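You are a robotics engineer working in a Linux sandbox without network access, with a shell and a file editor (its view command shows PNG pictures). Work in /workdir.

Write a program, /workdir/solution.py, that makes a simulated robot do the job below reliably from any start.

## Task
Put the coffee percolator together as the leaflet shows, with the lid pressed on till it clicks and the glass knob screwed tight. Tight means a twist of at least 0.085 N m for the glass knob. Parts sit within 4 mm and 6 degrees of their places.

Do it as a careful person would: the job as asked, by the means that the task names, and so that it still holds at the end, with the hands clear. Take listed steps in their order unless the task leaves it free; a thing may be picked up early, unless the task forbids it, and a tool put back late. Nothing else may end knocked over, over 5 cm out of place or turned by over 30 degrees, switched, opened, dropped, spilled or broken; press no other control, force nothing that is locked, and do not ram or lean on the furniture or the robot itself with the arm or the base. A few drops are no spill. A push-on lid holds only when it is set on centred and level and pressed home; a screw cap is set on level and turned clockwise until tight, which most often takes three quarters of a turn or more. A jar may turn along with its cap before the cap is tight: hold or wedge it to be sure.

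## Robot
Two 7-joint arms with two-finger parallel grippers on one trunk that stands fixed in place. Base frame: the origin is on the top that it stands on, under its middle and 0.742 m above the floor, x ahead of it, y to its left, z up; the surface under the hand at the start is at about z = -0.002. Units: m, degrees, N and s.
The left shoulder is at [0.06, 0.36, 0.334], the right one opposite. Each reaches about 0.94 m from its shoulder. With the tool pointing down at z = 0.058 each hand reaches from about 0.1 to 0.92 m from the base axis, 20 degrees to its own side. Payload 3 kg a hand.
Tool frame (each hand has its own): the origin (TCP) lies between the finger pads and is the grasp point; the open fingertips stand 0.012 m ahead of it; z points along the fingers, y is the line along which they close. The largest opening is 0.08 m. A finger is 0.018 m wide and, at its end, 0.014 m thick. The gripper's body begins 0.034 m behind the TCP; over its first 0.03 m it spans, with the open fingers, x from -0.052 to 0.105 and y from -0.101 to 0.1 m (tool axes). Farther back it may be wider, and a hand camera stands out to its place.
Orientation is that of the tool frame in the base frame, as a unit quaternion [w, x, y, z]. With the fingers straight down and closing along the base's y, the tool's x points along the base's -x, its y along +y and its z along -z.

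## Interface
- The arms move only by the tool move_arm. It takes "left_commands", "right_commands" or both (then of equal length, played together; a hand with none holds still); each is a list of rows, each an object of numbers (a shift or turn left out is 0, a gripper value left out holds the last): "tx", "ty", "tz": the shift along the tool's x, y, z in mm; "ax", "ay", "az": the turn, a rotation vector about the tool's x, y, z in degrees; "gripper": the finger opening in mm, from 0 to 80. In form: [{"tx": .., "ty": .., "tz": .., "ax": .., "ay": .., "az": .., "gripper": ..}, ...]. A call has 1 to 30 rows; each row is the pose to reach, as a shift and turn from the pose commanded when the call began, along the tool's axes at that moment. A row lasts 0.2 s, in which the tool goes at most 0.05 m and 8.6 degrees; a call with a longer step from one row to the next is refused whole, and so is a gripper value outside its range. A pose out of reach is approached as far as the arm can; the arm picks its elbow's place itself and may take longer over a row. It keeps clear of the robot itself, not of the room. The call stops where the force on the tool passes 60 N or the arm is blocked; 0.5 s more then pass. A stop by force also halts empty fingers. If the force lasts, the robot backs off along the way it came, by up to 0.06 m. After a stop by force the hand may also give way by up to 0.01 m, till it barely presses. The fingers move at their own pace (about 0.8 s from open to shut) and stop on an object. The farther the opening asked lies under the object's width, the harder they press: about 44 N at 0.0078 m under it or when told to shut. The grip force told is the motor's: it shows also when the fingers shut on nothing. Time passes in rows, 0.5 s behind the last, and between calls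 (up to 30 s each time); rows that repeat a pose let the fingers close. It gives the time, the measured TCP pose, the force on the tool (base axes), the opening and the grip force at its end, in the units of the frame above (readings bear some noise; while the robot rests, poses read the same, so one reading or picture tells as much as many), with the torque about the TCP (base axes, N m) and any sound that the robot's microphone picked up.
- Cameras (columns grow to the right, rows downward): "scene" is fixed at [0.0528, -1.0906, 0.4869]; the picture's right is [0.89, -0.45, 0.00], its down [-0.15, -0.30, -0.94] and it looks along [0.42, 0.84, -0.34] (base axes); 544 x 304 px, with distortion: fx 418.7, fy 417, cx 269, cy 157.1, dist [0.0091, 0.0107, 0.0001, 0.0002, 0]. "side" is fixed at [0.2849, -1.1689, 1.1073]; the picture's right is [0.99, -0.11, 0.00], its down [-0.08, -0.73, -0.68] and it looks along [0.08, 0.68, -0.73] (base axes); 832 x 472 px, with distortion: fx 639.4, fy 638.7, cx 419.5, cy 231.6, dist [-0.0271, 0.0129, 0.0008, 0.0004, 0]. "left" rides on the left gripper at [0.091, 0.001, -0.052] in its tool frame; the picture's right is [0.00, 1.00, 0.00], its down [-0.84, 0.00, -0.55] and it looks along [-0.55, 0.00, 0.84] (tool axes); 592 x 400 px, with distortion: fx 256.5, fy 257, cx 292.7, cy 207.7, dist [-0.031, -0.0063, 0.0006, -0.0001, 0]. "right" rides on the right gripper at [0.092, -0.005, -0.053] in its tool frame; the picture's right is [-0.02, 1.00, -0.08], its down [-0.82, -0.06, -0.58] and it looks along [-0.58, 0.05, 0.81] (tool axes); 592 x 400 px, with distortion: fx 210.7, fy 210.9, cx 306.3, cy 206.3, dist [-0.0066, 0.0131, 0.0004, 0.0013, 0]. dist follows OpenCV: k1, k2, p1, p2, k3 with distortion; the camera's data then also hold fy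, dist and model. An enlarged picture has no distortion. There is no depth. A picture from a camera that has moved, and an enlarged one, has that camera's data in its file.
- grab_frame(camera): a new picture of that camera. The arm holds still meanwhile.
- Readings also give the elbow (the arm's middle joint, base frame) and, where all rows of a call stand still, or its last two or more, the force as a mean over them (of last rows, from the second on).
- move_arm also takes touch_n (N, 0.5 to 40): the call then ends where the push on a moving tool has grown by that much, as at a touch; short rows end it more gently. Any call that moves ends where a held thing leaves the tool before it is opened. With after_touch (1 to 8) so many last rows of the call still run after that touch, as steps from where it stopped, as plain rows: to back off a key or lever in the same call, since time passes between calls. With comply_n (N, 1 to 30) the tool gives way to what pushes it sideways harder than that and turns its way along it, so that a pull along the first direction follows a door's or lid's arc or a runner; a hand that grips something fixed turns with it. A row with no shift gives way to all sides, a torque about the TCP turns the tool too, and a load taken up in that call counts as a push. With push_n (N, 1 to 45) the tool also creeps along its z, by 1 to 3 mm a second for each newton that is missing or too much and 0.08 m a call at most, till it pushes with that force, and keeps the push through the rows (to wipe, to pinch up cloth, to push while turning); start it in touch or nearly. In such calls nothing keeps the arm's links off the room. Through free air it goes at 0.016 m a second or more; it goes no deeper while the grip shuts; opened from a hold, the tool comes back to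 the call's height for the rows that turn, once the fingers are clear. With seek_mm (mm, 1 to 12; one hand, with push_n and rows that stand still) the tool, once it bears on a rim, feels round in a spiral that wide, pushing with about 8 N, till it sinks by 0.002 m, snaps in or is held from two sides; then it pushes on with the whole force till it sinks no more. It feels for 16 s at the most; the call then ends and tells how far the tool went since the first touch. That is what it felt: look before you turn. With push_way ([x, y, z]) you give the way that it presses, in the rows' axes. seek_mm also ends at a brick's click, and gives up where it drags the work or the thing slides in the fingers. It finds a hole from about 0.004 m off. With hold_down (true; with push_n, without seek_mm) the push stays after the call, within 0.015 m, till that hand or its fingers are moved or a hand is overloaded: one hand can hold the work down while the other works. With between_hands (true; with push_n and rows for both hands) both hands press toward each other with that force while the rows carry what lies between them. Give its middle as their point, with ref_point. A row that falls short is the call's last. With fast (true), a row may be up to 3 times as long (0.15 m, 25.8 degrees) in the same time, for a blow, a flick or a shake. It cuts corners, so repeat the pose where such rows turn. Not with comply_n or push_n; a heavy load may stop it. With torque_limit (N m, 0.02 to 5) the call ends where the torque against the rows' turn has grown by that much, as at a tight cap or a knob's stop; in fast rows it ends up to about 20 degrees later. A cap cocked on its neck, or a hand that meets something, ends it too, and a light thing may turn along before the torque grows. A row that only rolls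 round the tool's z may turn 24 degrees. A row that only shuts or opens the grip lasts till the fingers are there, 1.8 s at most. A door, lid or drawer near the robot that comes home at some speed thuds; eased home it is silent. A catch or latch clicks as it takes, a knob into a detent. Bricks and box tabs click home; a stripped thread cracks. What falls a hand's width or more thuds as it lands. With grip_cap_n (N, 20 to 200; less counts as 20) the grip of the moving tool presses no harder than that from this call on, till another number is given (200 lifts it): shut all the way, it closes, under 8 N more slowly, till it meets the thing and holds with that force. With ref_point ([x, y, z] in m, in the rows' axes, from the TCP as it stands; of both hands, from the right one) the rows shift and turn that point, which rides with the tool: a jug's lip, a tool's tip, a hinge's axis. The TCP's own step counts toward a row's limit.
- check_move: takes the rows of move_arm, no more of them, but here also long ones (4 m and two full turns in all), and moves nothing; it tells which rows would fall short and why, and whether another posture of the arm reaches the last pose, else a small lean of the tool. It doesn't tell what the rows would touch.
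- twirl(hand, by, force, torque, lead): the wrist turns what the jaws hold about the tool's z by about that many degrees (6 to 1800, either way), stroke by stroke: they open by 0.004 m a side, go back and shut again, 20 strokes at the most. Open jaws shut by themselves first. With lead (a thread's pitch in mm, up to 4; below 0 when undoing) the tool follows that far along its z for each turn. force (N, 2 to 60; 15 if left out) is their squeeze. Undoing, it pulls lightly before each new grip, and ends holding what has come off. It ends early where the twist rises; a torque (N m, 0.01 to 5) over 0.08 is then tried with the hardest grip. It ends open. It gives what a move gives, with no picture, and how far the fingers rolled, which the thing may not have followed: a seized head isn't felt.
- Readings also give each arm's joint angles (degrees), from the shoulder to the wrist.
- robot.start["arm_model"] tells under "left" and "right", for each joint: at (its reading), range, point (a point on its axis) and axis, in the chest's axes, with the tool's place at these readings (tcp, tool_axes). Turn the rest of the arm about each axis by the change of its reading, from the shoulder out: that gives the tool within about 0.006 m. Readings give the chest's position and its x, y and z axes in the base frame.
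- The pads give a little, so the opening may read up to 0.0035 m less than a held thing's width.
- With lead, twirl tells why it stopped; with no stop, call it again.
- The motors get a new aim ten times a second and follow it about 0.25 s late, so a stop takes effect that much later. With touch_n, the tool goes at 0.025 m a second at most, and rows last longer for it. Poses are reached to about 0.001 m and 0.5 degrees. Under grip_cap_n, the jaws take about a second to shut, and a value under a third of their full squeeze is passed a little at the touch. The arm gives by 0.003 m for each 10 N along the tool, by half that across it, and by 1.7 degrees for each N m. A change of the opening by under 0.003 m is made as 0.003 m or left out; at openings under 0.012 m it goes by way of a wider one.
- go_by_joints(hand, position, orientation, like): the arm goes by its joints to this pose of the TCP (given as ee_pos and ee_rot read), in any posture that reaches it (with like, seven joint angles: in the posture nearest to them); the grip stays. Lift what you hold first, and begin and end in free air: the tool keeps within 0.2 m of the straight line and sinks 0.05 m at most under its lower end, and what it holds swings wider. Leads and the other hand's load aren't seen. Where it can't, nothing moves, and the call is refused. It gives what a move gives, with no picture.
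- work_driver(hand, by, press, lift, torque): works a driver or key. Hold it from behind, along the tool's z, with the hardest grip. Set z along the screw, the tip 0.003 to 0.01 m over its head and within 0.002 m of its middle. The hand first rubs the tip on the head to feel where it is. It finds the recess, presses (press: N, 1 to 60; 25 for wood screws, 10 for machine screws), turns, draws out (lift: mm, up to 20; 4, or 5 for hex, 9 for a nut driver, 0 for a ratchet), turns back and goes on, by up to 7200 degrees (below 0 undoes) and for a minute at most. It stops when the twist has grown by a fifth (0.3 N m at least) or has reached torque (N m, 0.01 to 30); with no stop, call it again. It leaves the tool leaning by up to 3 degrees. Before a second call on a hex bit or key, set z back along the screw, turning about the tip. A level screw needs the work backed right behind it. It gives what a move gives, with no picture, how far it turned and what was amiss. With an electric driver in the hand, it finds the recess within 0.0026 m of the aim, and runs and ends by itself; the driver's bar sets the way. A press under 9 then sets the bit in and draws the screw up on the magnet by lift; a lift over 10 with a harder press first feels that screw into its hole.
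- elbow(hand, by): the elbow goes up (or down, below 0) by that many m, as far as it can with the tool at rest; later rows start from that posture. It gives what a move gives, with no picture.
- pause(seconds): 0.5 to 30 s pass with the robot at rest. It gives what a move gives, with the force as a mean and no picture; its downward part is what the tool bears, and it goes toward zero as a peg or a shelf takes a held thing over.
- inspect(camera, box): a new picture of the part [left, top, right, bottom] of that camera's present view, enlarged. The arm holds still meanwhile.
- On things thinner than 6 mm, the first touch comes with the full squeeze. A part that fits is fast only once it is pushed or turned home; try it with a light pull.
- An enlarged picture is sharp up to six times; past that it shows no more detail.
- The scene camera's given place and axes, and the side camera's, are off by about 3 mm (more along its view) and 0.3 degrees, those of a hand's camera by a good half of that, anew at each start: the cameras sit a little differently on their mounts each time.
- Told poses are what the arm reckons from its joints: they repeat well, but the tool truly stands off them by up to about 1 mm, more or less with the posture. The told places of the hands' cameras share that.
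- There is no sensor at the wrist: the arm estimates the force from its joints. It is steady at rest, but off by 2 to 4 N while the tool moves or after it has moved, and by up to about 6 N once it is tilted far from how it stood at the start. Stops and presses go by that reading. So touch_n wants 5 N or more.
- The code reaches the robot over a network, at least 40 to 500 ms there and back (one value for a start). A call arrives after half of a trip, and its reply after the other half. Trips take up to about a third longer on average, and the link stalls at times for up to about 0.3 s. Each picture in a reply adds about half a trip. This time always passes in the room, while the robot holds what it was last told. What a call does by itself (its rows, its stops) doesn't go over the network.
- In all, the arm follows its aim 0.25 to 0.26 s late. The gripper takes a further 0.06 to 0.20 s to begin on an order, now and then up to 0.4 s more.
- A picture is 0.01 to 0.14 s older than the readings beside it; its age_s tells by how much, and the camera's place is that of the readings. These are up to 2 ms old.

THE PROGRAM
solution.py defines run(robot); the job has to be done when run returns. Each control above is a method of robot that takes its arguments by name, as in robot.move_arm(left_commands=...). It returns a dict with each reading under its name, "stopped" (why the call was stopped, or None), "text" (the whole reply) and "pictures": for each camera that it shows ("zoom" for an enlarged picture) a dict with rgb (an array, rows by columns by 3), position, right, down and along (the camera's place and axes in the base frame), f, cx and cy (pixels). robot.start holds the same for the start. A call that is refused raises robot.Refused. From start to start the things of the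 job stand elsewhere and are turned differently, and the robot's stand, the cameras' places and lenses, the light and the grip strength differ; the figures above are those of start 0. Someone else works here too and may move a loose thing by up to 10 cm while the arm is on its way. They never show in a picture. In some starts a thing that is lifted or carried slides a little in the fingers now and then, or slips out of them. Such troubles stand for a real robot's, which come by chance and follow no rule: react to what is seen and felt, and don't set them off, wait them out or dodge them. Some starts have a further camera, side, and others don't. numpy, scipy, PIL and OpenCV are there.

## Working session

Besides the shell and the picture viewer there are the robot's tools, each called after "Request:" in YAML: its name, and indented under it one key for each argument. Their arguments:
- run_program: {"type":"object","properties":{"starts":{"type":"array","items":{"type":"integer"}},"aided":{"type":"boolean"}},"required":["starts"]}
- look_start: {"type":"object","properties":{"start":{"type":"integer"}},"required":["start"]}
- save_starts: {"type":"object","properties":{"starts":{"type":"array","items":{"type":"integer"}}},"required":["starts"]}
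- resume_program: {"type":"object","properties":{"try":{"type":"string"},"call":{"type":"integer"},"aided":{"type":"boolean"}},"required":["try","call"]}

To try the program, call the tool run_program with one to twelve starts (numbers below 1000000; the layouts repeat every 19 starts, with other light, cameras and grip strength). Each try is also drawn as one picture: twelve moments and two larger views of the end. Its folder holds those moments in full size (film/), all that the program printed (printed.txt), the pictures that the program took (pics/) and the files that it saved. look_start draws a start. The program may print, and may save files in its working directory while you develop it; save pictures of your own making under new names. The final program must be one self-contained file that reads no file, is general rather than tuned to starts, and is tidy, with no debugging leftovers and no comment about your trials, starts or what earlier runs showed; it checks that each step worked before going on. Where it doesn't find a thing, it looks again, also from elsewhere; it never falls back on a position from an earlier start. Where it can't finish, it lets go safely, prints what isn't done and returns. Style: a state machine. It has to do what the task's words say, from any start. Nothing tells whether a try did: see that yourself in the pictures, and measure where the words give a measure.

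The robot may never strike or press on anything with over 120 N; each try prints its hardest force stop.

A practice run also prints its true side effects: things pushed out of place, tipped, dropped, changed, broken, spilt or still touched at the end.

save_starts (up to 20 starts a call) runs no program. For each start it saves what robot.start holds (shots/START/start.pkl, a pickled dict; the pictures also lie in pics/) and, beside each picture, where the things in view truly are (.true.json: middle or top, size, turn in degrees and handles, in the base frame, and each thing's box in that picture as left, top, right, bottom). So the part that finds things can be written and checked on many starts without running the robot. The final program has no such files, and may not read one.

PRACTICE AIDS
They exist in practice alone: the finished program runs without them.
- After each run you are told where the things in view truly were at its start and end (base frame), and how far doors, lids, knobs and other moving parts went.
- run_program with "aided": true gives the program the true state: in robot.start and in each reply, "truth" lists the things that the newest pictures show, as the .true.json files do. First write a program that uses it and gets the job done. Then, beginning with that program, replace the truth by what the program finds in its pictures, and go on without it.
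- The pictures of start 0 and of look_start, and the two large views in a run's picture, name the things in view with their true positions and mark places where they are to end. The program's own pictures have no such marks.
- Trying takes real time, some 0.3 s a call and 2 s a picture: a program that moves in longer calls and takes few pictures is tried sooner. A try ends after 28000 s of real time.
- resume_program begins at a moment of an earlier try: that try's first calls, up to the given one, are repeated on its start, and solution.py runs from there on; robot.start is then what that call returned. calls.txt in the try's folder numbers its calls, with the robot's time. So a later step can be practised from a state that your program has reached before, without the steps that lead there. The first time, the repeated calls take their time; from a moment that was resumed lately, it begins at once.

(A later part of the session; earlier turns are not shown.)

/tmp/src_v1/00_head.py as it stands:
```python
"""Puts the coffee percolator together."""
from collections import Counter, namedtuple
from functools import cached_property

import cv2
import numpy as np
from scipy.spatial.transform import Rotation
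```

Request:
run_program:
  starts: [7,2,13,18]
  aided: true

```text
start 7: the program ran to its end; ended at 1252 s after 584 calls; force stops 0; side effects: none; picture: runs/035_start7/film.png
truly, at the start (base frame, m): percolator pot middle [0.289, -0.149, 0.066], turned 124.0 degrees; pump stem middle [0.416, 0.016, 0.069], turned 105.0 degrees; brass spring middle [0.193, 0.25, 0.007], turned -133.0 degrees; coffee basket middle [0.258, -0.006, 0.024], turned 54.0 degrees; spreader plate middle [0.369, 0.17, 0.006], turned 137.0 degrees; pot handle middle [0.485, -0.33, 0.048], turned -134.0 degrees; pot lid middle [0.463, -0.137, 0.014], turned 22.0 degrees; glass knob middle [0.253, -0.384, 0.015], turned 43.0 degrees; leaflet middle [0.714, -0.39, 0.135], turned -90.0 degrees; handle block middle [0.434, -0.488, 0.015], turned -72.0 degrees
truly, at the end (base frame, m): percolator pot middle [0.289, -0.149, 0.066], turned 124.0 degrees; pump stem middle [0.389, -0.106, 0.014], turned -166.0 degrees; brass spring middle [0.193, 0.25, 0.007], turned -133.0 degrees; coffee basket middle [0.258, -0.006, 0.024], turned 54.0 degrees; spreader plate middle [0.369, 0.17, 0.006], turned 137.0 degrees; pot handle middle [0.485, -0.33, 0.048], turned -134.0 degrees; pot lid middle [0.463, -0.137, 0.014], turned 22.0 degrees; glass knob middle [0.253, -0.384, 0.015], turned 43.0 degrees
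stem: test drop
stem: it is not to be seen there
stem: it is not to be seen there
stem: it is not to be seen there
stem: it is not to be seen there
stem: it is not to be seen there
stem: it is not to be seen there
stem: it is not to be seen there
stem: it is not to be seen there
stem: it is not to be seen there
stem: it is not to be seen there
stem: it is not to be seen there
stem: it is not to be seen there
Not done: stem, spring, basket, spreader, lid, knob, handle not put on.

start 2: the program ran to its end; ended at 1036 s after 595 calls; force stops 0; side effects: none; picture: runs/035_start2/film.png
truly, at the start (base frame, m): percolator pot middle [0.314, -0.036, 0.06], turned -152.0 degrees; pump stem middle [0.457, -0.01, 0.063], turned 75.0 degrees; brass spring middle [0.369, 0.077, -0.001], turned -34.0 degrees; coffee basket middle [0.268, -0.194, 0.016], turned 149.0 degrees; spreader plate middle [0.54, 0.168, -0.002], turned 136.0 degrees; pot handle middle [0.39, -0.257, 0.041], turned -4.0 degrees; pot lid middle [0.194, 0.288, 0.007], turned -93.0 degrees; glass knob middle [0.266, 0.126, 0.007], turned 48.0 degrees; leaflet middle [0.55, -0.283, 0.123], turned -95.0 degrees
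truly, at the end (base frame, m): percolator pot middle [0.314, -0.036, 0.06], turned -152.0 degrees; pump stem middle [0.347, 0.021, 0.006], turned 69.0 degrees; brass spring middle [0.369, 0.077, -0.001], turned -34.0 degrees; coffee basket middle [0.268, -0.194, 0.016], turned 149.0 degrees; spreader plate middle [0.54, 0.168, -0.002], turned 136.0 degrees; pot handle middle [0.39, -0.257, 0.041], turned -4.0 degrees; pot lid middle [0.194, 0.288, 0.007], turned -93.0 degrees; glass knob middle [0.266, 0.126, 0.007], turned 48.0 degrees
stem: test drop
stem: it is not to be seen there
stem: it is not to be seen there
stem: it is not to be seen there
stem: it is not to be seen there
stem: there is no way to take it
stem: it is not to be seen there
stem: it is not to be seen there
stem: it is not to be seen there
stem: it is not to be seen there
stem: it is not to be seen there
stem: it is not to be seen there
stem: it is not to be seen there
Not done: stem, spring, basket, spreader, lid, knob, handle not put on.

start 13: the program ran to its end; ended at 1157 s after 612 calls; force stops 0; side effects: none; picture: runs/035_start13/film.png
truly, at the start (base frame, m): percolator pot middle [0.335, 0.034, 0.066], turned -98.0 degrees; pump stem middle [0.233, 0.308, 0.069], turned 148.0 degrees; brass spring middle [0.213, -0.116, 0.007], turned -137.0 degrees; coffee basket middle [0.351, 0.327, 0.024], turned -54.0 degrees; spreader plate middle [0.5, 0.078, 0.006], turned -3.0 degrees; pot handle middle [0.168, -0.283, 0.048], turned 140.0 degrees; pot lid middle [0.413, -0.126, 0.014], turned 8.0 degrees; glass knob middle [0.273, -0.176, 0.015], turned 173.0 degrees; leaflet middle [0.609, -0.25, 0.131], turned -95.0 degrees
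truly, at the end (base frame, m): percolator pot middle [0.335, 0.034, 0.066], turned -98.0 degrees; pump stem middle [0.374, 0.133, 0.014], turned -35.0 degrees; brass spring middle [0.213, -0.116, 0.007], turned -137.0 degrees; coffee basket middle [0.357, 0.331, 0.024], turned -53.0 degrees; spreader plate middle [0.5, 0.078, 0.006], turned -3.0 degrees; pot handle middle [0.168, -0.283, 0.048], turned 140.0 degrees; pot lid middle [0.413, -0.126, 0.014], turned 8.0 degrees; glass knob middle [0.273, -0.176, 0.015], turned 173.0 degrees
stem: test drop
stem: it is not to be seen there
stem: it is not to be seen there
stem: it is not to be seen there
stem: it is not to be seen there
stem: it is not to be seen there
stem: it is not to be seen there
stem: it is not to be seen there
stem: it is not to be seen there
stem: it is not to be seen there
stem: it is not to be seen there
stem: it is not to be seen there
stem: it is not to be seen there
Not done: stem, spring, basket, spreader, lid, knob, handle not put on.

start 18: the program ran to its end; ended at 1733 s after 923 calls; force stops 0; side effects: none; picture: runs/035_start18/film.png
truly, at the start (base frame, m): percolator pot middle [0.381, -0.081, 0.067], turned 84.0 degrees; pump stem middle [0.294, -0.218, 0.07], turned 45.0 degrees; brass spring middle [0.462, 0.044, 0.007], turned 136.0 degrees; coffee basket middle [0.219, -0.362, 0.024], turned 67.0 degrees; spreader plate middle [0.502, -0.146, 0.006], turned 9.0 degrees; pot handle middle [0.22, -0.125, 0.048], turned 60.0 degrees; pot lid middle [0.395, 0.207, 0.015], turned -125.0 degrees; glass knob middle [0.407, -0.216, 0.015], turned -81.0 degrees; leaflet middle [0.624, -0.518, 0.141], turned -89.0 degrees
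truly, at the end (base frame, m): percolator pot middle [0.379, -0.083, 0.067], turned 60.0 degrees; pump stem middle [0.387, -0.071, 0.074], turned -7.0 degrees; brass spring middle [0.386, -0.071, 0.074], turned -44.0 degrees; coffee basket middle [0.387, -0.071, 0.108], turned 11.0 degrees; spreader plate middle [0.387, -0.071, 0.13], turned -8.0 degrees; pot handle middle [0.174, -0.152, 0.009], turned 146.0 degrees; pot lid middle [0.386, -0.069, 0.144], turned -162.0 degrees; glass knob middle [0.386, -0.069, 0.169], turned -27.0 degrees
stem: test drop
spring: test drop
basket: test drop
spreader: test drop
spreader: it slipped out of the fingers
lid: test drop
knob: test drop
handle: test drop
handle: there is no way to take it
handle: there is no way to take it
handle: there is no way to take it
handle: there is no way to take it
handle: there is no way to take it
handle: there is no way to take it
handle: there is no way to take it
handle: there is no way to take it
handle: there is no way to take it
handle: there is no way to take it
handle: there is no way to take it
handle: there is no way to take it
Not done: handle not put on.
```

```bash
cd /workdir; ls; wc -l src/*; cat build.sh; cat rs.sh lf.sh sm.sh; cat src/00_head.py src/20_shapes.py
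```

```text
__pycache__
build.sh
dev
lf.sh
lg.sh
pics
rs.sh
runs
shots
sm.sh
solution.py
src
st0.txt
start0
summ.py
    10 src/00_head.py
   196 src/10_kin.py
   240 src/20_shapes.py
   236 src/30_view.py
   195 src/35_room.py
   395 src/40_motion.py
   163 src/50_eyes.py
   217 src/60_plan.py
   367 src/70_job.py
  2019 total
#!/bin/bash
# build.sh [dev main]: concatenates the sources
cd /workdir
if [ -n "$1" ]; then cat src/*.py dev/dbg.py "$@" > solution.py; else cat src/*.py > solution.py; fi
python3 -m py_compile solution.py && wc -l solution.py
#!/bin/bash
# rs.sh RUN STATE_PART [nth] [extra main]: builds a program that resumes there
d=$(ls -d /workdir/runs/$(printf %03d ${1%_*})_$( [[ $1 == *_* ]] && echo start${1#*_} || echo '*') | head -1)
f=$(ls $d/s*_$2.pk | sed -n "${3:-1}p"); echo $f
cd /workdir; echo "RESUME='$(base64 -w0 $f)'" > /tmp/resume.py; ./build.sh dev/m_job.py /tmp/resume.py $4
#!/bin/bash
# lf.sh RUN FROM-PATTERN [N]: the log without plain moves
d=$(ls -d /workdir/runs/$(printf %03d ${1%_*})_$( [[ $1 == *_* ]] && echo start${1#*_} || echo '*') | head -1)
sed -n "/$2/,\$p" $d/log.txt | grep -E '^ |^>>|heard|REFUSED' | head -${3:-40} | sed "s/ q \[[^]]*\]//; s/, /,/g; s/the force on the tool changed by as much as was asked; the commanded pose now lies on the row's line,as far along as the tool got/TOUCH/; s/  */ /g; s/\[ /[/g; s/ \]/]/g; s/array//; s/tilt 0.0 //; s/^ fit//" | cut -c1-${W:-150}
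#!/bin/bash
# sm.sh RUN: per start, lowest agreements and the troubles
for d in /workdir/runs/$(printf %03d $1)_*; do echo "## ${d##*/} $(tail -1 $d/log.txt)"; python3 - $d/log.txt <<'PY'
import sys,re
L=open(sys.argv[1]).read().split('\n')
best={}
for l in L:
    m=re.match(r'\s+fit (\w+) (\w+) (v\d+) ag ([\d.]+)',l)
    if m: best[m[1],m[2],m[3]]=float(m[4])
print(' low:','; '.join('%s %s %s %.2f'%(*k,v) for k,v in best.items() if v<0.78)[:420])
print(' h:',' '.join(l.split()[1][:3]+l.split()[2] for l in L if l.startswith('   height'))[:300])
print(' tw:',' '.join('%s:%s'%tuple(l.split()[1:3]) for l in L if l.startswith('   screw'))[-200:])
PY
done
"""Puts the coffee percolator together."""
from collections import Counter, namedtuple
from contextlib import contextmanager
from functools import cached_property
from itertools import islice

import cv2
import numpy as np
from scipy.spatial.transform import Rotation

# ---------------------------------------------------------------- shapes
# Measures are given in mm. The parts share one size factor, which is measured on the pot.

MM = 0.001
FINGERTIP = 12 * MM                    # how far the fingers reach beyond the tool's point


def circle(radius, z, count=None):
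    """Points and tangents of a round edge about the z axis."""
    a = np.linspace(0, 2 * np.pi, count or int(16 + radius), endpoint=False)
    return np.column_stack([radius * MM * np.cos(a), radius * MM * np.sin(a), np.full(len(a), z * MM),
                            -np.sin(a), np.cos(a), 0 * a])


def line(a, b, count=6):
    """Points and tangents of a straight edge."""
    share = (np.arange(count)[:, None] + 0.5) / count
    step = np.subtract(b, a)
    return np.hstack([(a + share * step) * MM, np.tile(unit(step), (count, 1))])


def slab(start, step, low, high):
    """The stretch of each ray start + t * step that lies between two bounds."""
    step = np.where(np.abs(step) < 1e-9, 1e-9, step)
    a, b = (low - start) / step, (high - start) / step
    return np.minimum(a, b), np.maximum(a, b)


def outside(beyond):
    """The distance from a solid, given how far a point lies beyond each of its square faces."""
    return np.linalg.norm(np.maximum(beyond, 0), axis=1) + np.minimum(beyond.max(1), 0)


class Cone:
    """A cut cone or cylinder with a bore, upright between two heights or between two points."""

    def __init__(self, a, b, r0, r1=None, bore=0.0, outlined=True):
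        a, b = (np.array(end if np.ndim(end) else (0, 0, end), float) for end in (a, b))
        self.T = pose(swing(UP, b - a), a * MM)
        self.length, self.r0, self.r1 = norm(b - a) * MM, r0 * MM, (r0 if r1 is None else r1) * MM
        self.slope = (self.r1 - self.r0) / self.length
        self.bore, self.outlined = bore * MM, outlined
        self.corners = apply(self.T, np.vstack([circle(r0, 0, 16), circle(self.r1 / MM, self.length / MM, 16)])[:, :3])

    def hides(self, points, eye, skin=0.3 * MM):
        start = apply(inverse(self.T), points)
        step = apply(inverse(self.T), eye) - start
        enter, leave = slab(start[:, 2], step[:, 2], skin, self.length - skin)
        enter, leave = np.maximum(enter, 0), np.minimum(leave, 1)
        r, dr = self.r0 - skin * np.hypot(1, self.slope) + self.slope * start[:, 2], self.slope * step[:, 2]
        a = (step[:, :2] ** 2).sum(1) - dr ** 2 + 1e-15
        b = (start[:, :2] * step[:, :2]).sum(1) - r * dr
        c = (start[:, :2] ** 2).sum(1) - r ** 2
        root = np.sqrt(np.maximum(b * b - a * c, 0))
        t = np.clip([enter, leave, (-b - root) / a, (-b + root) / a], enter, leave)
        radius = np.hypot(start[:, 0] + t * step[:, 0], start[:, 1] + t * step[:, 1])
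        return (enter < leave) & ((radius < r + t * dr + 1e-6) & (radius > self.bore + skin * (self.bore > 0))).any(0)

    def distance(self, points):
        x, y, z = apply(inverse(self.T), points).T
        radius = np.hypot(x, y)
        wall = (radius - self.r0 - self.slope * z) / np.hypot(1, self.slope)
        beyond = np.array([np.maximum(radius - max(self.r0, self.r1), self.bore - radius),
                           np.maximum(-z, z - self.length)])
        return np.maximum(wall, outside(beyond.T))

    def outline(self, eye):
        x, y, z = apply(inverse(self.T), eye)
        cosine = (self.r0 + self.slope * z) / max(np.hypot(x, y), 1e-9)
        if not self.outlined or abs(cosine) > 0.9:
            return []
        edges = []
        for a in np.arctan2(y, x) + np.arccos(cosine) * np.array([-1, 1]):
            out = np.array([np.cos(a), np.sin(a), 0])
            ends = apply(self.T, [out * self.r0, out * self.r1 + UP * self.length]) / MM
            edges.append(line(*ends, int(np.clip(self.length / (5 * MM), 3, 20))))
        return edges


class Box:
    """A box, with its edges rounded by a radius."""

    def __init__(self, low, high, rounding=0.0, outlined=True):
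        self.low, self.high = np.minimum(low, high) * MM, np.maximum(low, high) * MM
        self.rounding, self.outlined = rounding * MM, outlined
        self.corners = grid(*zip(self.low, self.high))

    def hides(self, points, eye):
        skin = 0.3 * MM + 0.3 * self.rounding
        enter, leave = slab(points, eye - points, self.low + skin, self.high - skin)
        return np.maximum(enter.max(1), 0) < np.minimum(leave.min(1), 1)

    def distance(self, points):
        return outside(np.maximum(self.low - points, points - self.high))

    def outline(self, eye):
        if not self.outlined:
            return []
        middle, half = (self.low + self.high) / 2, (self.high - self.low) / 2 - self.rounding
        edges = []
        for out in grid(*[(-1, 0, 1)] * 3):
            if np.abs(out).sum() != 2:
                continue
            along, at = 1 - np.abs(out), middle + out * half
            if self.rounding:
                normal = unit(np.cross(along, eye - at))
                normal *= np.sign(normal @ out)
                if (normal * out).min() < 0:
                    continue
                at = at + normal * self.rounding
            count = int(np.clip(half @ along / (2 * MM), 3, 16))
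            edges.append(line((at - along * half) / MM, (at + along * half) / MM, count))
        return edges


class Shape:
    """Solids, further edges, the colour that tells the thing and the least share of it in a view.

    The first solid is the one that shows best. Ridges are soft edges that show only in the outline,
    and inner edges show through glass.
    """

    def __init__(self, solids, edges=(), colour=None, share=0.6, ridges=(), inner=()):
        self.solids, self.edges, self.ridges, self.inner = solids, list(edges), ridges, inner
        self.colour, self.share = colour, share
        self.corners = np.vstack([solid.corners for solid in solids])
        self.middle = solids[0].corners.mean(0)
        self.radius = np.ptp(solids[0].corners[:, 1]) / 2
        self.length = np.ptp(self.corners, axis=0).max()
        self.slack = 100 * 0.5 * MM / self.length      # how far its size may seem off in a picture, in percent

    def hides(self, points, eye):
        return np.any([solid.hides(points, eye) for solid in self.solids], axis=0)


class Body:
    """A shape at a pose and a size."""

    def __init__(self, shape, T, size=1.0):
        self.shape, self.T, self.size = shape, T, size

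    def at(self, T):
        return Body(self.shape, T, self.size)

    def moved(self, by):
        return self.at(shifted(self.T, by))

    def carried(self, by):
        return self.at(by @ self.T)

    def turned(self, degrees):
        return self.at(pose(turn('z', degrees), self.middle()) @ shifted(self.T, -self.middle()))

    def place(self, points):
        return apply(self.T, np.asarray(points) * self.size)

    def local(self, points):
        return apply(inverse(self.T), points) / self.size

    def corners(self):
        return self.place(self.shape.corners)

    def middle(self):
        return self.place(self.shape.middle)

    def hides(self, points, eye):
        return self.shape.hides(self.local(points), self.local(eye))

    def distance(self, points):
        points = self.local(points)
        return self.size * np.min([solid.distance(points) for solid in self.shape.solids], axis=0)

    def edges(self, eye):
        """Points and tangents, in its own frame, of the edges that it does not hide itself."""
        eye = self.local(eye)
        outline = [edge for solid in self.shape.solids for edge in solid.outline(eye)]
        outline += [ridge[~self.shape.hides(ridge[:, :3], 2 * ridge[:, :3] - eye)] for ridge in self.shape.ridges]
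        edges = np.vstack(self.shape.edges + outline)
        return np.vstack([edges[~self.shape.hides(edges[:, :3], eye)], *self.shape.inner])


SOCKET_X, SOCKET_TOP = 57.1, 114.5
TANG_X, TANG_END, HANDLE_ARM, HANDLE_TOP = -39.0, 57.0, 87.0, 101.0

SHAPES = {
    'pot': Shape([Cone(0, 140, 50, bore=47), Cone(0, 4, 50, outlined=False),
                  Box((50, -11.9, 87.3), (63.9, 11.9, SOCKET_TOP)),
                  Cone((-49, 0, 59.8), (-69, 0, 78.8), 10.7, 10), Cone((-68.5, 0, 80), (-75.2, 0, 111), 9.7, 7.4),
                  Cone((-76, 0, 114.9), (-94, 0, 132), 7.2, 5.9)],
                 [circle(47.1, 140), circle(50.3, 140), circle(50.5, 136), circle(50, 0, 24)]
                 + [line((x, -8, SOCKET_TOP), (x, 8, SOCKET_TOP)) for x in (53.4, 60.9)]
                 + [line((54, y, SOCKET_TOP), (60, y, SOCKET_TOP), 3) for y in (-8.7, 8.7)], 'any'),
    'stem': Shape([Cone(0, 3, 28, outlined=False), Cone(3, 12, 28, 4.5), Cone(12, 143, 4),
                   Cone(143, 146, 4, 2.6, outlined=False), Cone(62, 63.6, 7.5, outlined=False)],
                  [circle(28.1, 3.2), circle(7.5, 63.7, 16), circle(2.6, 146, 16)], 'pale', 0.45),
    'spring': Shape([Cone(0.5, 17.5, 6.8), Cone(0, 18, 4, outlined=False)], [], 'brass', 0.35, [circle(6.7, 0.7), circle(6.7, 17.3)]),
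    'basket': Shape([Cone(2, 42, 42, bore=39.4), Cone(0, 3, 40, outlined=False), Cone(3, 51, 7.2, bore=4.55)],
                    [circle(42, 42), circle(39.4, 42), circle(42, 2, 30), circle(7.2, 51, 16), circle(4.55, 52, 16)],
                    'pale', 0.45),
    'spreader': Shape([Cone(0, 2.6, 42, bore=7.8, outlined=False), Cone(2.6, 15, 12, bore=7.8, outlined=False)],
                      [circle(42.1, 2.6), circle(7.8, 15.1), circle(12, 15.1)], 'pale'),
    'lid': Shape([Cone(0, 7, 46.2, bore=42, outlined=False), Cone(7, 9, 52, bore=42, outlined=False),
                  Cone(9, 19, 52, 18, bore=13.5, outlined=False), Cone(19, 32, 18, bore=13.5, outlined=False)],
                 [circle(52.15, 9), circle(18, 33), circle(13.5, 32), circle(18, 19, 20), circle(44.5, 0, 30)],
                 'any'),
    'knob': Shape([Cone(7, 22.2, 18, 16.9), Cone(0, 7, 12.5), Cone(22.2, 29.4, 16.9, 12), Cone(29.4, 33, 12, 4.2)],
                  [circle(12.5, 0, 20)], 'pale', ridges=[circle(16.9, 22.2), circle(12, 29.4), circle(4.2, 33, 8)],
                  inner=[circle(18.05, 7), circle(12.5, 7, 16)]),
    'handle': Shape([Box((-10.6, -9.8, 0), (10.6, 9.8, HANDLE_TOP), 3.5),
                     Box((TANG_X - 3, -8.8, HANDLE_ARM), (-7, 8.8, HANDLE_TOP), 3.5),
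                     Box((TANG_X - 3, -8, TANG_END), (TANG_X + 3, 8, HANDLE_ARM))], [], 'black', 0.5),
    'block': Shape([Box((-35, -30, 0), (35, 30, 34))], [], 'wood'),
    'leaflet': Shape([Box((0, -240, 0), (180, 240, 330))]),
}
CLOSED_POT = Shape(SHAPES['pot'].solids + [Cone(140, 142, 52, outlined=False), Cone(142, 152, 52, 18, outlined=False)],
                   SHAPES['pot'].edges + [circle(52.15, 142, 120)], 'any')
LEAFLET_LEAN = 29.0
MOUNTS = Body(Shape([Cone(0, 150, 62)] + [Cone((55, y, 0), (55, y, 400), 72) for y in (-360, 360)]
                    + [Box((-100, y - 95, -10), (160, y + 95, 12)) for y in (-360, 360)]), pose())


def near_mounts(body, within=0.06):
    return bool(MOUNTS.distance(body.corners()).min() < within)


def gripper_shape(opening):
    """The fingers and the palm, in the tool frame."""
    solids, edges = [Box((-22, -102, -60), (22, 102, -33), outlined=False)], []
    for way in (-1, 1):
        def at(x, y, z):
            return np.array([x, way * (opening / MM / 2 + y), z])
        solids += [Box(at(-9.5, -0.3, -7), at(9.5, 15.5, 12.7), outlined=False),
                   Box(at(-10.5, 8, -16), at(10.5, 22, -6), outlined=False),
                   Box(at(-11.5, 11, -35), at(11.5, 27, -15), outlined=False)]
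        edges += [line(at(8.8, 9.4, -4.5), at(8.8, 9.4, 8), 12), line(at(8.8, 14.3, -3), at(8.8, 14.3, 8)),
                  line(at(8.8, 2, -5.1), at(8.8, 8, -5.1)), line(at(-8.8, 0.5, -5.1), at(-8.8, 6, -5.2)),
                  line(at(7.2, 1.5, 11.2), at(7.2, 12.5, 11.45), 10)]
    return Shape(solids, edges)
```

```bash
cd /workdir; cat src/30_view.py src/35_room.py
```

```text
# ---------------------------------------------------------------- pictures

EDGE_DIRECTIONS = 12


def camera_pose(picture):
    axes = np.column_stack([picture['right'], picture['down'], picture['along']])
    return pose(Rotation.from_matrix(axes).as_matrix(), picture['position'])


def ramp(value, zero, one):
    return np.clip((value - zero) / (one - zero), 0, 1)


class View:
    """A picture from a hand's camera, with its geometry."""

    def __init__(self, picture, hand, tool):
        self.rgb = picture['rgb']
        self.height, self.width = self.rgb.shape[:2]
        self.f, self.centre = picture['f'], np.array([picture['cx'], picture['cy']])
        self.tool = tool
        self.gripper = Body(gripper_shape(hand.opening), tool)
        self.T = tool @ hand.mount
        self.eye = self.T[:3, 3]
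        self.smaller = {}

    def project(self, points):
        local = (np.asarray(points, float) - self.eye) @ self.T[:3, :3]
        return self.f * local[..., :2] / np.maximum(local[..., 2:], 1e-3) + self.centre

    def pixel_size(self, points):
        return np.maximum((np.asarray(points) - self.eye) @ self.T[:3, 2], 1e-3) / self.f

    def onto_plane(self, pixels, point, normal=UP):
        """Where the rays of these pixels meet a plane."""
        rays = (np.asarray(pixels) - self.centre) / self.f @ self.T[:3, :2].T + self.T[:3, 2]
        return self.eye + rays * ((point - self.eye) @ normal / (rays @ normal))[..., None]

    def frames(self, pixels, border=3):
        return ((pixels > border) & (pixels < (self.width - border - 1, self.height - border - 1))).all(-1)

    def shows(self, points, others=()):
        points = np.atleast_2d(points)
        shown = self.frames(self.project(points))
        for body in (self.gripper, *others):
            shown &= ~body.hides(points, self.eye)
        return shown

    def dazzles(self, pixels):
        """Where the picture is too bright to show an edge."""
        columns, rows = pixels.astype(int).T
        return self.smooth[rows, columns].min(1) > 245

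    @cached_property
    def smooth(self):
        return cv2.GaussianBlur(self.rgb.astype(np.float32), (0, 0), 0.9)

    @cached_property
    def colours(self):
        """Maps of how well each pixel fits each colour, judged against the table's reddish top."""
        r, g, b = np.moveaxis(np.log(self.smooth + 6), -1, 0)
        green, blue = g - r, b - g
        reddish = (green < -0.14) & (blue > -0.75)
        if reddish.mean() < 0.03:
            reddish = green < np.percentile(green, 10) + 0.01
        r0, g0, green0, blue0 = (np.median(channel[reddish]) for channel in (r, g, green, blue))
        green0 = min(green0, -0.16)
        unred = ramp(green, 0.75 * green0, 0.45 * green0)
        teal = ramp(green, 0.1, 0.2)
        yellow = (green - green0) - (blue - blue0)
        brass = ramp(yellow, 0.25, 0.55) * ramp(blue, -0.35, -0.6) * ramp(green, -0.7, -0.5)
        brass = np.maximum(brass, ramp(g, 5.1, 5.3) * ramp(blue, -0.2, -0.3) * ramp(green, -0.2, -0.12))
        black = np.maximum(ramp(r - r0, -0.6, -0.95), unred * ramp(r - r0, -0.05, -0.35)) * (1 - teal) * (1 - brass)
        pale = unred * (1 - teal) * (1 - brass) * ramp(g - g0, 0.0, 0.25)
        wood = ramp(g - g0, 0.12, 0.3) * ramp(blue, -0.14, -0.24)
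        table = (1 - unred) * (1 - wood * ramp(green - green0, 0.05, 0.12)) * (1 - black)
        table *= ramp(np.hypot(green - green0, blue - blue0), 0.3, 0.15)
        return dict(any=unred, brass=brass, wood=wood, black=black, pale=pale, table=table)

    def patches(self, colour, radius):
        """The middles of patches of a colour that are about so many pixels in radius, plainest first."""
        factor = int(np.clip(radius / 3, 1, 8))
        small, sigma = self.reduced(colour, factor), 0.6 * radius / factor
        plain = cv2.GaussianBlur(small, (0, 0), sigma) - 0.9 * cv2.GaussianBlur(small, (0, 0), 2 * sigma)
        peaks = (plain > 0.13) & (plain == cv2.dilate(plain, np.ones((2 * int(1.5 * sigma) + 3,) * 2)))
        return (np.argwhere(peaks)[np.argsort(-plain[peaks]), ::-1] + 0.5) * factor - 0.5

    def fill_coil(self, near):
        """Paints the spring's coils over with one colour, so that only its outline is left."""
        gap = int(np.clip(3 * MM / self.pixel_size(near), 3, 31)) | 1
        brass = cv2.morphologyEx((self.colours['brass'] > 0.3).astype(np.uint8), cv2.MORPH_OPEN, np.ones((3, 3)))
        count, labels, stats, middles = cv2.connectedComponentsWithStats(
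            cv2.morphologyEx(brass, cv2.MORPH_CLOSE, np.ones((gap, gap))))
        areas = stats[:, cv2.CC_STAT_AREA] * (self.pixel_size(near) / MM) ** 2
        coils = [label for label in range(1, count) if 60 < areas[label] < 600]
        if coils:
            coil = min(coils, key=lambda label: norm(middles[label] - self.project(near)))
            rgb = self.rgb.copy()
            cv2.fillConvexPoly(rgb, cv2.convexHull(np.argwhere(labels == coil)[:, ::-1]), (255, 235, 0))
            self.rgb, self.smaller = rgb, {}
            del self.smooth, self.colours

    def reduced(self, name, factor):
        """A colour map, or the maps of edges by direction, at a coarser grain."""
        if (name, factor) not in self.smaller:
            source = self.smooth if name == 'edges' else self.colours[name].astype(np.float32)
            source = source[:self.height // factor * factor, :self.width // factor * factor]
            small = cv2.resize(source, None, fx=1 / factor, fy=1 / factor, interpolation=cv2.INTER_AREA)
            self.smaller[name, factor] = edge_maps(small) if name == 'edges' else small
        return self.smaller[name, factor]

    def edges_of(self, body, others=()):
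        """The body's edges that show: points in its own frame, their pixels and their normals."""
        fingers = body.shape is self.gripper.shape
        edges = np.vstack(body.shape.edges) if fingers else body.edges(self.eye)
        points = body.place(edges[:, :3])
        pixels = self.project(points)
        tangents = self.project(body.place(edges[:, :3] + 0.1 * MM * edges[:, 3:])) - pixels
        shown = np.linalg.norm(tangents, axis=1) * self.pixel_size(points) > 0.015 * MM
        shown &= self.frames(pixels) if fingers else self.shows(points, others)
        return edges[shown, :3], pixels[shown], unit(tangents[shown, ::-1] * (1, -1))

    def nearest_edges(self, pixels, normals, reach):
        """For each point, how far along its normal the picture has an edge, and how plain that is."""
        steps = np.arange(-np.ceil(reach) - 1, np.ceil(reach) + 1.1, 0.5)
        lines = pixels[:, None] + steps[:, None] * normals[:, None]
        sideways = (normals[:, ::-1] * (1.5, -1.5))[:, None]
        profile = sum(cv2.remap(self.smooth, (lines + k * sideways).astype(np.float32), None, cv2.INTER_CUBIC,
                                borderMode=cv2.BORDER_REPLICATE) for k in (-1, 0, 1)) / 3
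        slope = np.linalg.norm(profile[:, 2:] - profile[:, :-2], axis=-1)
        before, here, after = slope[:, :-2], slope[:, 1:-1], slope[:, 2:]
        plain = ramp(here, 3, 10) * here / (here + 12)
        merit = plain * (here >= before) * (here > after) * np.exp(-(steps[2:-2] / reach) ** 2)
        best = np.arange(len(pixels)), merit.argmax(1)
        between = (after[best] - before[best]) / np.maximum(4 * here[best] - 2 * before[best] - 2 * after[best], 1e-6)
        return steps[2:-2][best[1]] + 0.5 * np.clip(between, -1, 1), plain[best] * (merit[best] > 0)

    def cover(self, body, factor, ring=3):
        """Samples of the coarse pixels that the body covers, and of those around it."""
        hulls = [(self.project(body.place(solid.corners)) + 0.5) / factor - 0.5 for solid in body.shape.solids]
        hulls = [np.clip(hull, -300, 900) for hull in hulls]
        low = np.floor(np.vstack(hulls).min(0)) - ring - 3
        mask = np.zeros((np.vstack(hulls).max(0) - low + ring + 4).astype(int)[::-1], np.uint8)
        for hull in hulls:
            cv2.fillConvexPoly(mask, cv2.convexHull(np.round(hull - low).astype(np.int32)), 1)
        away = cv2.distanceTransform(1 - mask, cv2.DIST_L2, 3)
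        samples = [np.argwhere(region)[:, ::-1] + low for region in (mask > 0, (away > 1.5) & (away < ring + 1.5))]
        return [pixels[np.linspace(0, len(pixels) - 1, 70).astype(int)] for pixels in samples]


def edge_maps(image):
    """For each direction, how near each pixel is to an edge that runs across that direction."""
    gx, gy = (cv2.Sobel(image, cv2.CV_32F, *order) / 8 for order in ((1, 0), (0, 1)))
    xx, xy, yy = (gx * gx).sum(-1), (gx * gy).sum(-1), (gy * gy).sum(-1)
    power = np.sqrt(xx + yy) + 1e-3
    plain = ramp(power, 3, 12) * (power / cv2.dilate(power, np.ones((3, 3)))) ** 2
    maps = []
    for a in np.arange(EDGE_DIRECTIONS) * np.pi / EDGE_DIRECTIONS:
        c, s = float(np.cos(a)), float(np.sin(a))
        sharp = plain * ((xx * c * c + 2 * xy * c * s + yy * s * s) / power ** 2) ** 4
        maps.append(0.35 * sharp + 0.65 * cv2.GaussianBlur(cv2.dilate(sharp, np.ones((3, 3))), (0, 0), 0.7))
    return np.stack(maps)


def shifted_mean(maps, layers, pixels, reach):
    """The mean of a map over some pixels, for every shift of them up to the reach."""
    total = np.zeros((2 * reach + 1, 2 * reach + 1))
    height, width = maps.shape[1:]
    for layer, (x, y) in zip(layers, np.round(pixels).astype(int) - reach):
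        x0, y0, x1, y1 = max(x, 0), max(y, 0), min(x + 2 * reach + 1, width), min(y + 2 * reach + 1, height)
        if x0 < x1 and y0 < y1:
            total[y0 - y:y1 - y, x0 - x:x1 - x] += maps[layer, y0:y1, x0:x1]
    return total / max(len(pixels), 1)


def match(view, body, reach, grain=1.0 * MM, others=(), normal=UP, by_colour=True):
    """Slides the body in a plane to where edges and colour agree best: (score up to 1, body)."""
    middle = body.middle()
    factor = int(np.clip(round(grain / view.pixel_size(middle)), 1, 8))
    _, pixels, normals = view.edges_of(body, others)
    if len(pixels) < 12:
        return 0.0, body
    span = int(np.ceil(reach / (factor * view.pixel_size(middle))))
    layers = np.round(np.arctan2(normals[:, 1], normals[:, 0]) / np.pi * EDGE_DIRECTIONS).astype(int) % EDGE_DIRECTIONS
    score = shifted_mean(view.reduced('edges', factor), layers, (pixels + 0.5) / factor - 0.5, span)
    if by_colour and body.shape.colour:
        colour = view.reduced(body.shape.colour, factor)[None]
        inside, around = (shifted_mean(colour, [0] * len(at), at, span) for at in view.cover(body, factor))
        score = score * (0.25 + 0.75 * np.clip(np.minimum(inside / body.shape.share, 1) - 0.7 * around, 0, 1))
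    row, column = np.unravel_index(score.argmax(), score.shape)
    moved = view.onto_plane(view.project(middle) + factor * (np.array([column, row]) - span), middle, normal)
    return float(score.max()), body.moved(moved - middle)


def fit(views, body, play, expected=None, others=(), about=None, reach=1.5):
    """Fits the body's edges to the pictures: (share of its edges that agree, body).

    play tells how far it may be from the expected pose: three shifts (mm) and three turns (degrees)
    along the axes of the pose `about`, and a change of size (percent). Edges are sought up to reach (mm).
    """
    expected = expected or body
    about = pose(p=expected.T[:3, 3]) if about is None else about
    play = np.array(play, float) * [MM, MM, MM, 1, 1, 1, 0.01]
    free = np.flatnonzero(play)

    def varied(x):
        change = pose(Rotation.from_rotvec(x[3:6], degrees=True).as_matrix(), x[:3])
        return Body(body.shape, about @ change @ inverse(about) @ expected.T, expected.size * (1 + x[6]))

    change = inverse(about) @ body.T @ inverse(expected.T) @ about
    x = np.r_[change[:3, 3], Rotation.from_matrix(change[:3, :3]).as_rotvec(degrees=True), body.size / expected.size - 1]
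    agreeing = 0.0
    for reach in np.geomspace(reach, 0.5, 7 + int(reach)):
        body = varied(x)
        nudged = [varied(x + 0.01 * play * (np.arange(7) == i)) for i in free]
        stiffness, pull, agree = np.eye(len(free)), -x[free] / play[free], []
        for view in views:
            points, pixels, normals = view.edges_of(body, others)
            if len(points) < 8:
                continue
            grain = view.pixel_size(body.place(points))
            span = max(reach * MM / np.median(grain), 2.0)
            offset, plain = view.nearest_edges(pixels, normals, span)
            slopes = np.column_stack([((view.project(b.place(points)) - pixels) * normals).sum(1) for b in nudged]) / 0.01
            weight = plain / (1 + (offset / (0.65 * span)) ** 2) ** 2
            weight = weight * min(1, 30 / len(points)) / (0.3 ** 2 + (0.12 * MM / grain) ** 2)
            stiffness += slopes.T @ (slopes * weight[:, None])
            pull += slopes.T @ (offset * weight)
            found = (plain > 0.15) & (np.abs(offset) < np.maximum(0.45 * MM / grain, 1.3))
            agree += list(np.maximum(found, 0.5 * view.dazzles(pixels)))
        x[free] += np.linalg.solve(stiffness, pull) * play[free]
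        agreeing = float(np.mean(agree)) if agree else 0.0
    return agreeing, varied(x)


# ---------------------------------------------------------------- the room and what is in it

# The parts in the leaflet's order. In mm: the width in the fingers, the least height of the fingertips on the
# part, and the heights of its foot in the pot: when seated, when it meets its guide and when it is clear.
Part = namedtuple('Part', 'width tips seat entry clear guide')
PARTS = {
    'stem': Part(8, 122, 4, 11, 158, 'pot'),
    'spring': Part(13.4, 2, 67.6, 150, 165, 'stem'),
    'basket': Part(14.4, 32, 85.6, 150, 165, 'stem'),
    'spreader': Part(24, 4.2, 127.6, 137.6, 165, 'basket'),
    'lid': Part(36, 20.5, 133, 140, 165, 'pot'),
    'knob': Part(35.5, 10, 158, 166, 182, 'lid'),
    'handle': Part(18, 83, SOCKET_TOP - HANDLE_ARM, SOCKET_TOP - TANG_END, 100, 'pot'),
}
ROUND = ('stem', 'spring', 'basket', 'spreader', 'lid', 'knob')
THREAD, THREAD_TURN = 6.0, 630         # how far the knob sinks (mm) and turns (degrees) as it is screwed in

# How a part may lie after a fall: its tilt and its spin about its own axis.
FALLEN = {'stem': [(99.7, 0)], 'spring': [(90, 0)], 'knob': [(90, 0)], 'block': [(90, 0), (90, 90)],
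          'handle': [(90, 90), (90, -90), (90, 0), (61, 180)]}

CELL = 0.005
CELLS = grid(np.arange(-0.05, 0.75, CELL), np.arange(-0.9, 0.9, CELL)).reshape(160, 360, 2)


def best(scored):
    return max(scored, key=lambda entry: entry[0], default=(0.0, None))


def best_few(scored, count):
    return [body for _, body in sorted(scored, key=lambda entry: -entry[0])[:count]]


class Room:
    """The table and the things on it, as far as they have been seen."""

    WALL = 0.78

    def __init__(self):
        self.table, self.size = -0.005, 0.965      # first guesses, until the pot is measured
        self.unseen_height = 0.3                   # all below counts as filled until the table has been seen
        self.bare = np.ones(CELLS.shape[:2], np.float32)
        self.sides = (-1.0, 1.0)                   # y of the table's right and left edge
        self.things = {}
        self.seated = []

    @property
    def pot(self):
        return self.things['pot']

    def shape(self, name):
        return CLOSED_POT if name == 'pot' and 'lid' in self.seated else SHAPES[name]

    def others(self, *names):
        return [body for name, body in self.things.items() if name not in names]

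    def put(self, name, body):
        """Notes where a thing is; the seated parts go with the pot."""
        self.things[name] = Body(self.shape(name), body.T, self.size)
        for part in self.seated:
            self.things[part] = self.seat(part)

    @contextmanager
    def supposing(self, name, body):
        """For a while, a thing is elsewhere or, with no body, gone."""
        known, self.things = self.things, {other: self.things[other] for other in self.things if other != name}
        if body:
            self.put(name, body)
        try:
            yield
        finally:
            self.things = known

    def seat(self, name, height=None):
        """The part in its place in the pot, or at another height over that place."""
        foot = (SOCKET_X - TANG_X if name == 'handle' else 0, 0, PARTS[name].seat if height is None else height)
        return Body(SHAPES[name], pose(self.pot.T[:3, :3], self.pot.place(np.array(foot) * MM)), self.size)

    def sits(self, name, body, proud=0.0):
        """True if the body is in the part's seat, or up to so many mm over it."""
        x, y, z = self.seat(name).local(body.T[:3, 3]) / MM
        return np.hypot(x, y) < 4 and -4 < z < 3.5 + proud and angle_between(body.T[:3, 2], UP) < 4.5

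    def distance(self, points, skip=()):
        """How far points are from the wall, the table and the things; skipping a thing skips the table."""
        flat = points.reshape(-1, 3)
        gap = self.WALL - flat[:, 0]
        if not skip:
            gap = np.minimum(gap, flat[:, 2] - self.table - self.unseen_height)
        for body in self.others(*skip):
            corners = body.corners()
            near = ((flat > corners.min(0) - 0.13) & (flat < corners.max(0) + 0.13)).all(1)
            if near.any():
                gap[near] = np.minimum(gap[near], body.distance(flat[near]))
        return gap.reshape(points.shape[:-1])

    def has_space_for(self, pot):
        corners = pot.corners()
        return min(self.distance(corners, ('pot', *self.seated)).min(), MOUNTS.distance(corners).min()) > 5 * MM

    def away(self, point):
        """The level step to a point from the nearest tall thing: the pot, the trunk or an arm's pedestal."""
        return min((level(point - at) for at in (self.pot.middle(), 0 * UP, SHOULDER, apply(MIRROR, SHOULDER))), key=norm)

    def covers(self, name, loose):
        """The things behind which it is no use to seek a thing."""
        return [MOUNTS] + self.others(name, *(('pot', *self.seated) if loose or name == 'pot' else ()))

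    def bare_share(self, point, radius):
        """The share of bare table top around a point."""
        near = ((CELLS - point[:2]) ** 2).sum(-1) < radius ** 2
        return float(self.bare[near].sum() * CELL ** 2 / (np.pi * radius ** 2))

    def map_table(self, views):
        """Notes where the top is bare, and finds its sides as long steps in its shade."""
        points = np.column_stack([CELLS.reshape(-1, 2), np.full(self.bare.size, self.table)])
        self.bare = steps = np.zeros_like(self.bare)
        for view in views:
            pixels = view.project(points).astype(np.float32).reshape(CELLS.shape)
            seen = cv2.remap(view.colours['table'].astype(np.float32), pixels, None, cv2.INTER_LINEAR)
            shade = cv2.remap(cv2.blur(view.smooth, (7, 7)) + 6, pixels, None, cv2.INTER_LINEAR, borderValue=[np.nan] * 3)
            self.bare = np.maximum(self.bare, seen)
            steps = np.fmax(steps, np.linalg.norm(np.gradient(np.log(shade), axis=1), axis=-1))
        lines = CELLS[0, np.percentile(cv2.dilate(steps, np.ones((1, 3)))[20:130], 20, axis=0) > 0.09, 1]
        self.sides = lines[lines < -0.38].max(initial=-1), lines[lines > 0.38].min(initial=1)

    def find_leaflet(self):
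        """The leaflet's foot is a long straight gap in the bare top."""
        found = []
        for yaw in np.arange(-40, 41, 2):
            x, y = (grid(*[np.arange(-54, 55) * CELL] * 2) @ turn('z', yaw)[:2, :2]).T.reshape(2, 109, 109)
            under = (x > 0) & (x < 0.04) & (np.abs(y) < 0.21)
            around = (np.abs(x) < 0.04) & (np.abs(y) < 0.25) & ~under
            score = cv2.filter2D(self.bare, -1, around / around.sum() - under / under.sum())
            found.append((score.max(), (CELLS.reshape(-1, 2)[score.argmax()], yaw)))
        score, (foot, yaw) = best(found)
        if score > 0.5:
            self.things['leaflet'] = Body(SHAPES['leaflet'], pose(turn('ZY', (yaw, LEAFLET_LEAN)), (*foot, self.table)))

    def resting(self, name, yaw=0.0, tilt=0.0, spin=0.0):
        """A thing as it rests on the table."""
        body = Body(self.shape(name), pose(turn('ZYZ', (yaw, tilt, spin))), self.size)
        return body.moved(UP * (self.table - body.corners()[:, 2].min()))

    def standing(self, name):
        yaws = [0] if name in ROUND else range(0, 180 if name == 'block' else 360, 45 if name == 'pot' else 15)
        return [self.resting(name, yaw) for yaw in yaws]

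    def lying(self, name):
        return [self.resting(name, yaw, *way) for way in FALLEN.get(name, ()) for yaw in range(0, 360, 10)]

    def perched(self, name, heights):
        """Poses of a part that leans on something, with its foot so many mm over the table."""
        leans = [(0, 0)] + [(yaw, tilt) for tilt in (13, 27, 42) for yaw in range(0, 360, 40)]
        return [Body(SHAPES[name], pose(turn('ZYZ', (yaw, tilt, -yaw)) @ self.pot.T[:3, :3],
                                        UP * (self.table + height * MM * self.size)), self.size)
                for height in heights for yaw, tilt in leans]

    def search(self, name, views, stances, loose=False, avoid=()):
        """The place where the views show a thing best, in one of some stances: (score up to 1, body).

        Loose stances are mere guesses of its height and lean. Places to avoid have been ruled out before.
        """
        shape, covers = self.shape(name), self.covers(name, loose)
        reach, grain = min(0.35 * shape.length, 0.04), np.clip(shape.radius / 6, 1 * MM, 2.5 * MM)
        middle = np.mean([body.middle() for body in stances], axis=0)
        guesses = []
        for view in views:
            pixels = view.patches(shape.colour, shape.radius / view.pixel_size(view.onto_plane(view.centre, middle)))
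            places = view.onto_plane(pixels, middle)
            pixels = [pixel for pixel, place in list(zip(pixels, places))[:20]
                      if view.shows(place, covers)[0] and self.bare_share(place, 0.1) > 0.25][:5]
            if loose:
                pixels.append(view.project(level(self.pot.T[:3, 3]) + middle[2] * UP))
            for pixel in pixels:
                starts = [body.moved(view.onto_plane(pixel, body.middle()) - body.middle()) for body in stances]
                rough = best_few((match(view, body, reach, grain) for body in starts), 3 + len(starts) // 30)
                guesses += [match(view, body, reach / 3, grain) for body in rough]
        guesses = [(score, body) for score, body in guesses if all(norm(body.middle() - at) > 0.025 for at in avoid)]
        return best(self.confirm(name, views, body, loose) for body in best_few(guesses, 8 + len(stances) // 20))

    def confirm(self, name, views, body, loose):
        """Settles a guess against all the views that show its place."""
        others = self.others(name, *(self.seated if name == 'pot' else ()))
        views = [view for view in views if view.shows(body.corners(), self.covers(name, loose)).mean() > 0.6]
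        _, body = fit(views, body, (8, 8, 8, 8, 8, 10, 0) if loose else (8, 8, 0, 0, 0, 10, 0), others=others, reach=4)
        total = 0.0
        for view in views:
            score, there = match(view, body, 3 * MM, 1.5 * MM, others)
            if score > 0.2:
                total += score * fit([view], there, (1, 1, 0, 0, 0, 1, body.shape.slack), others=others, reach=0.9)[0]
        on_table = self.sides[0] < body.middle()[1] < self.sides[1]
        return total / (len(views) + 0.15) * (1 if on_table else 0.6), body
```

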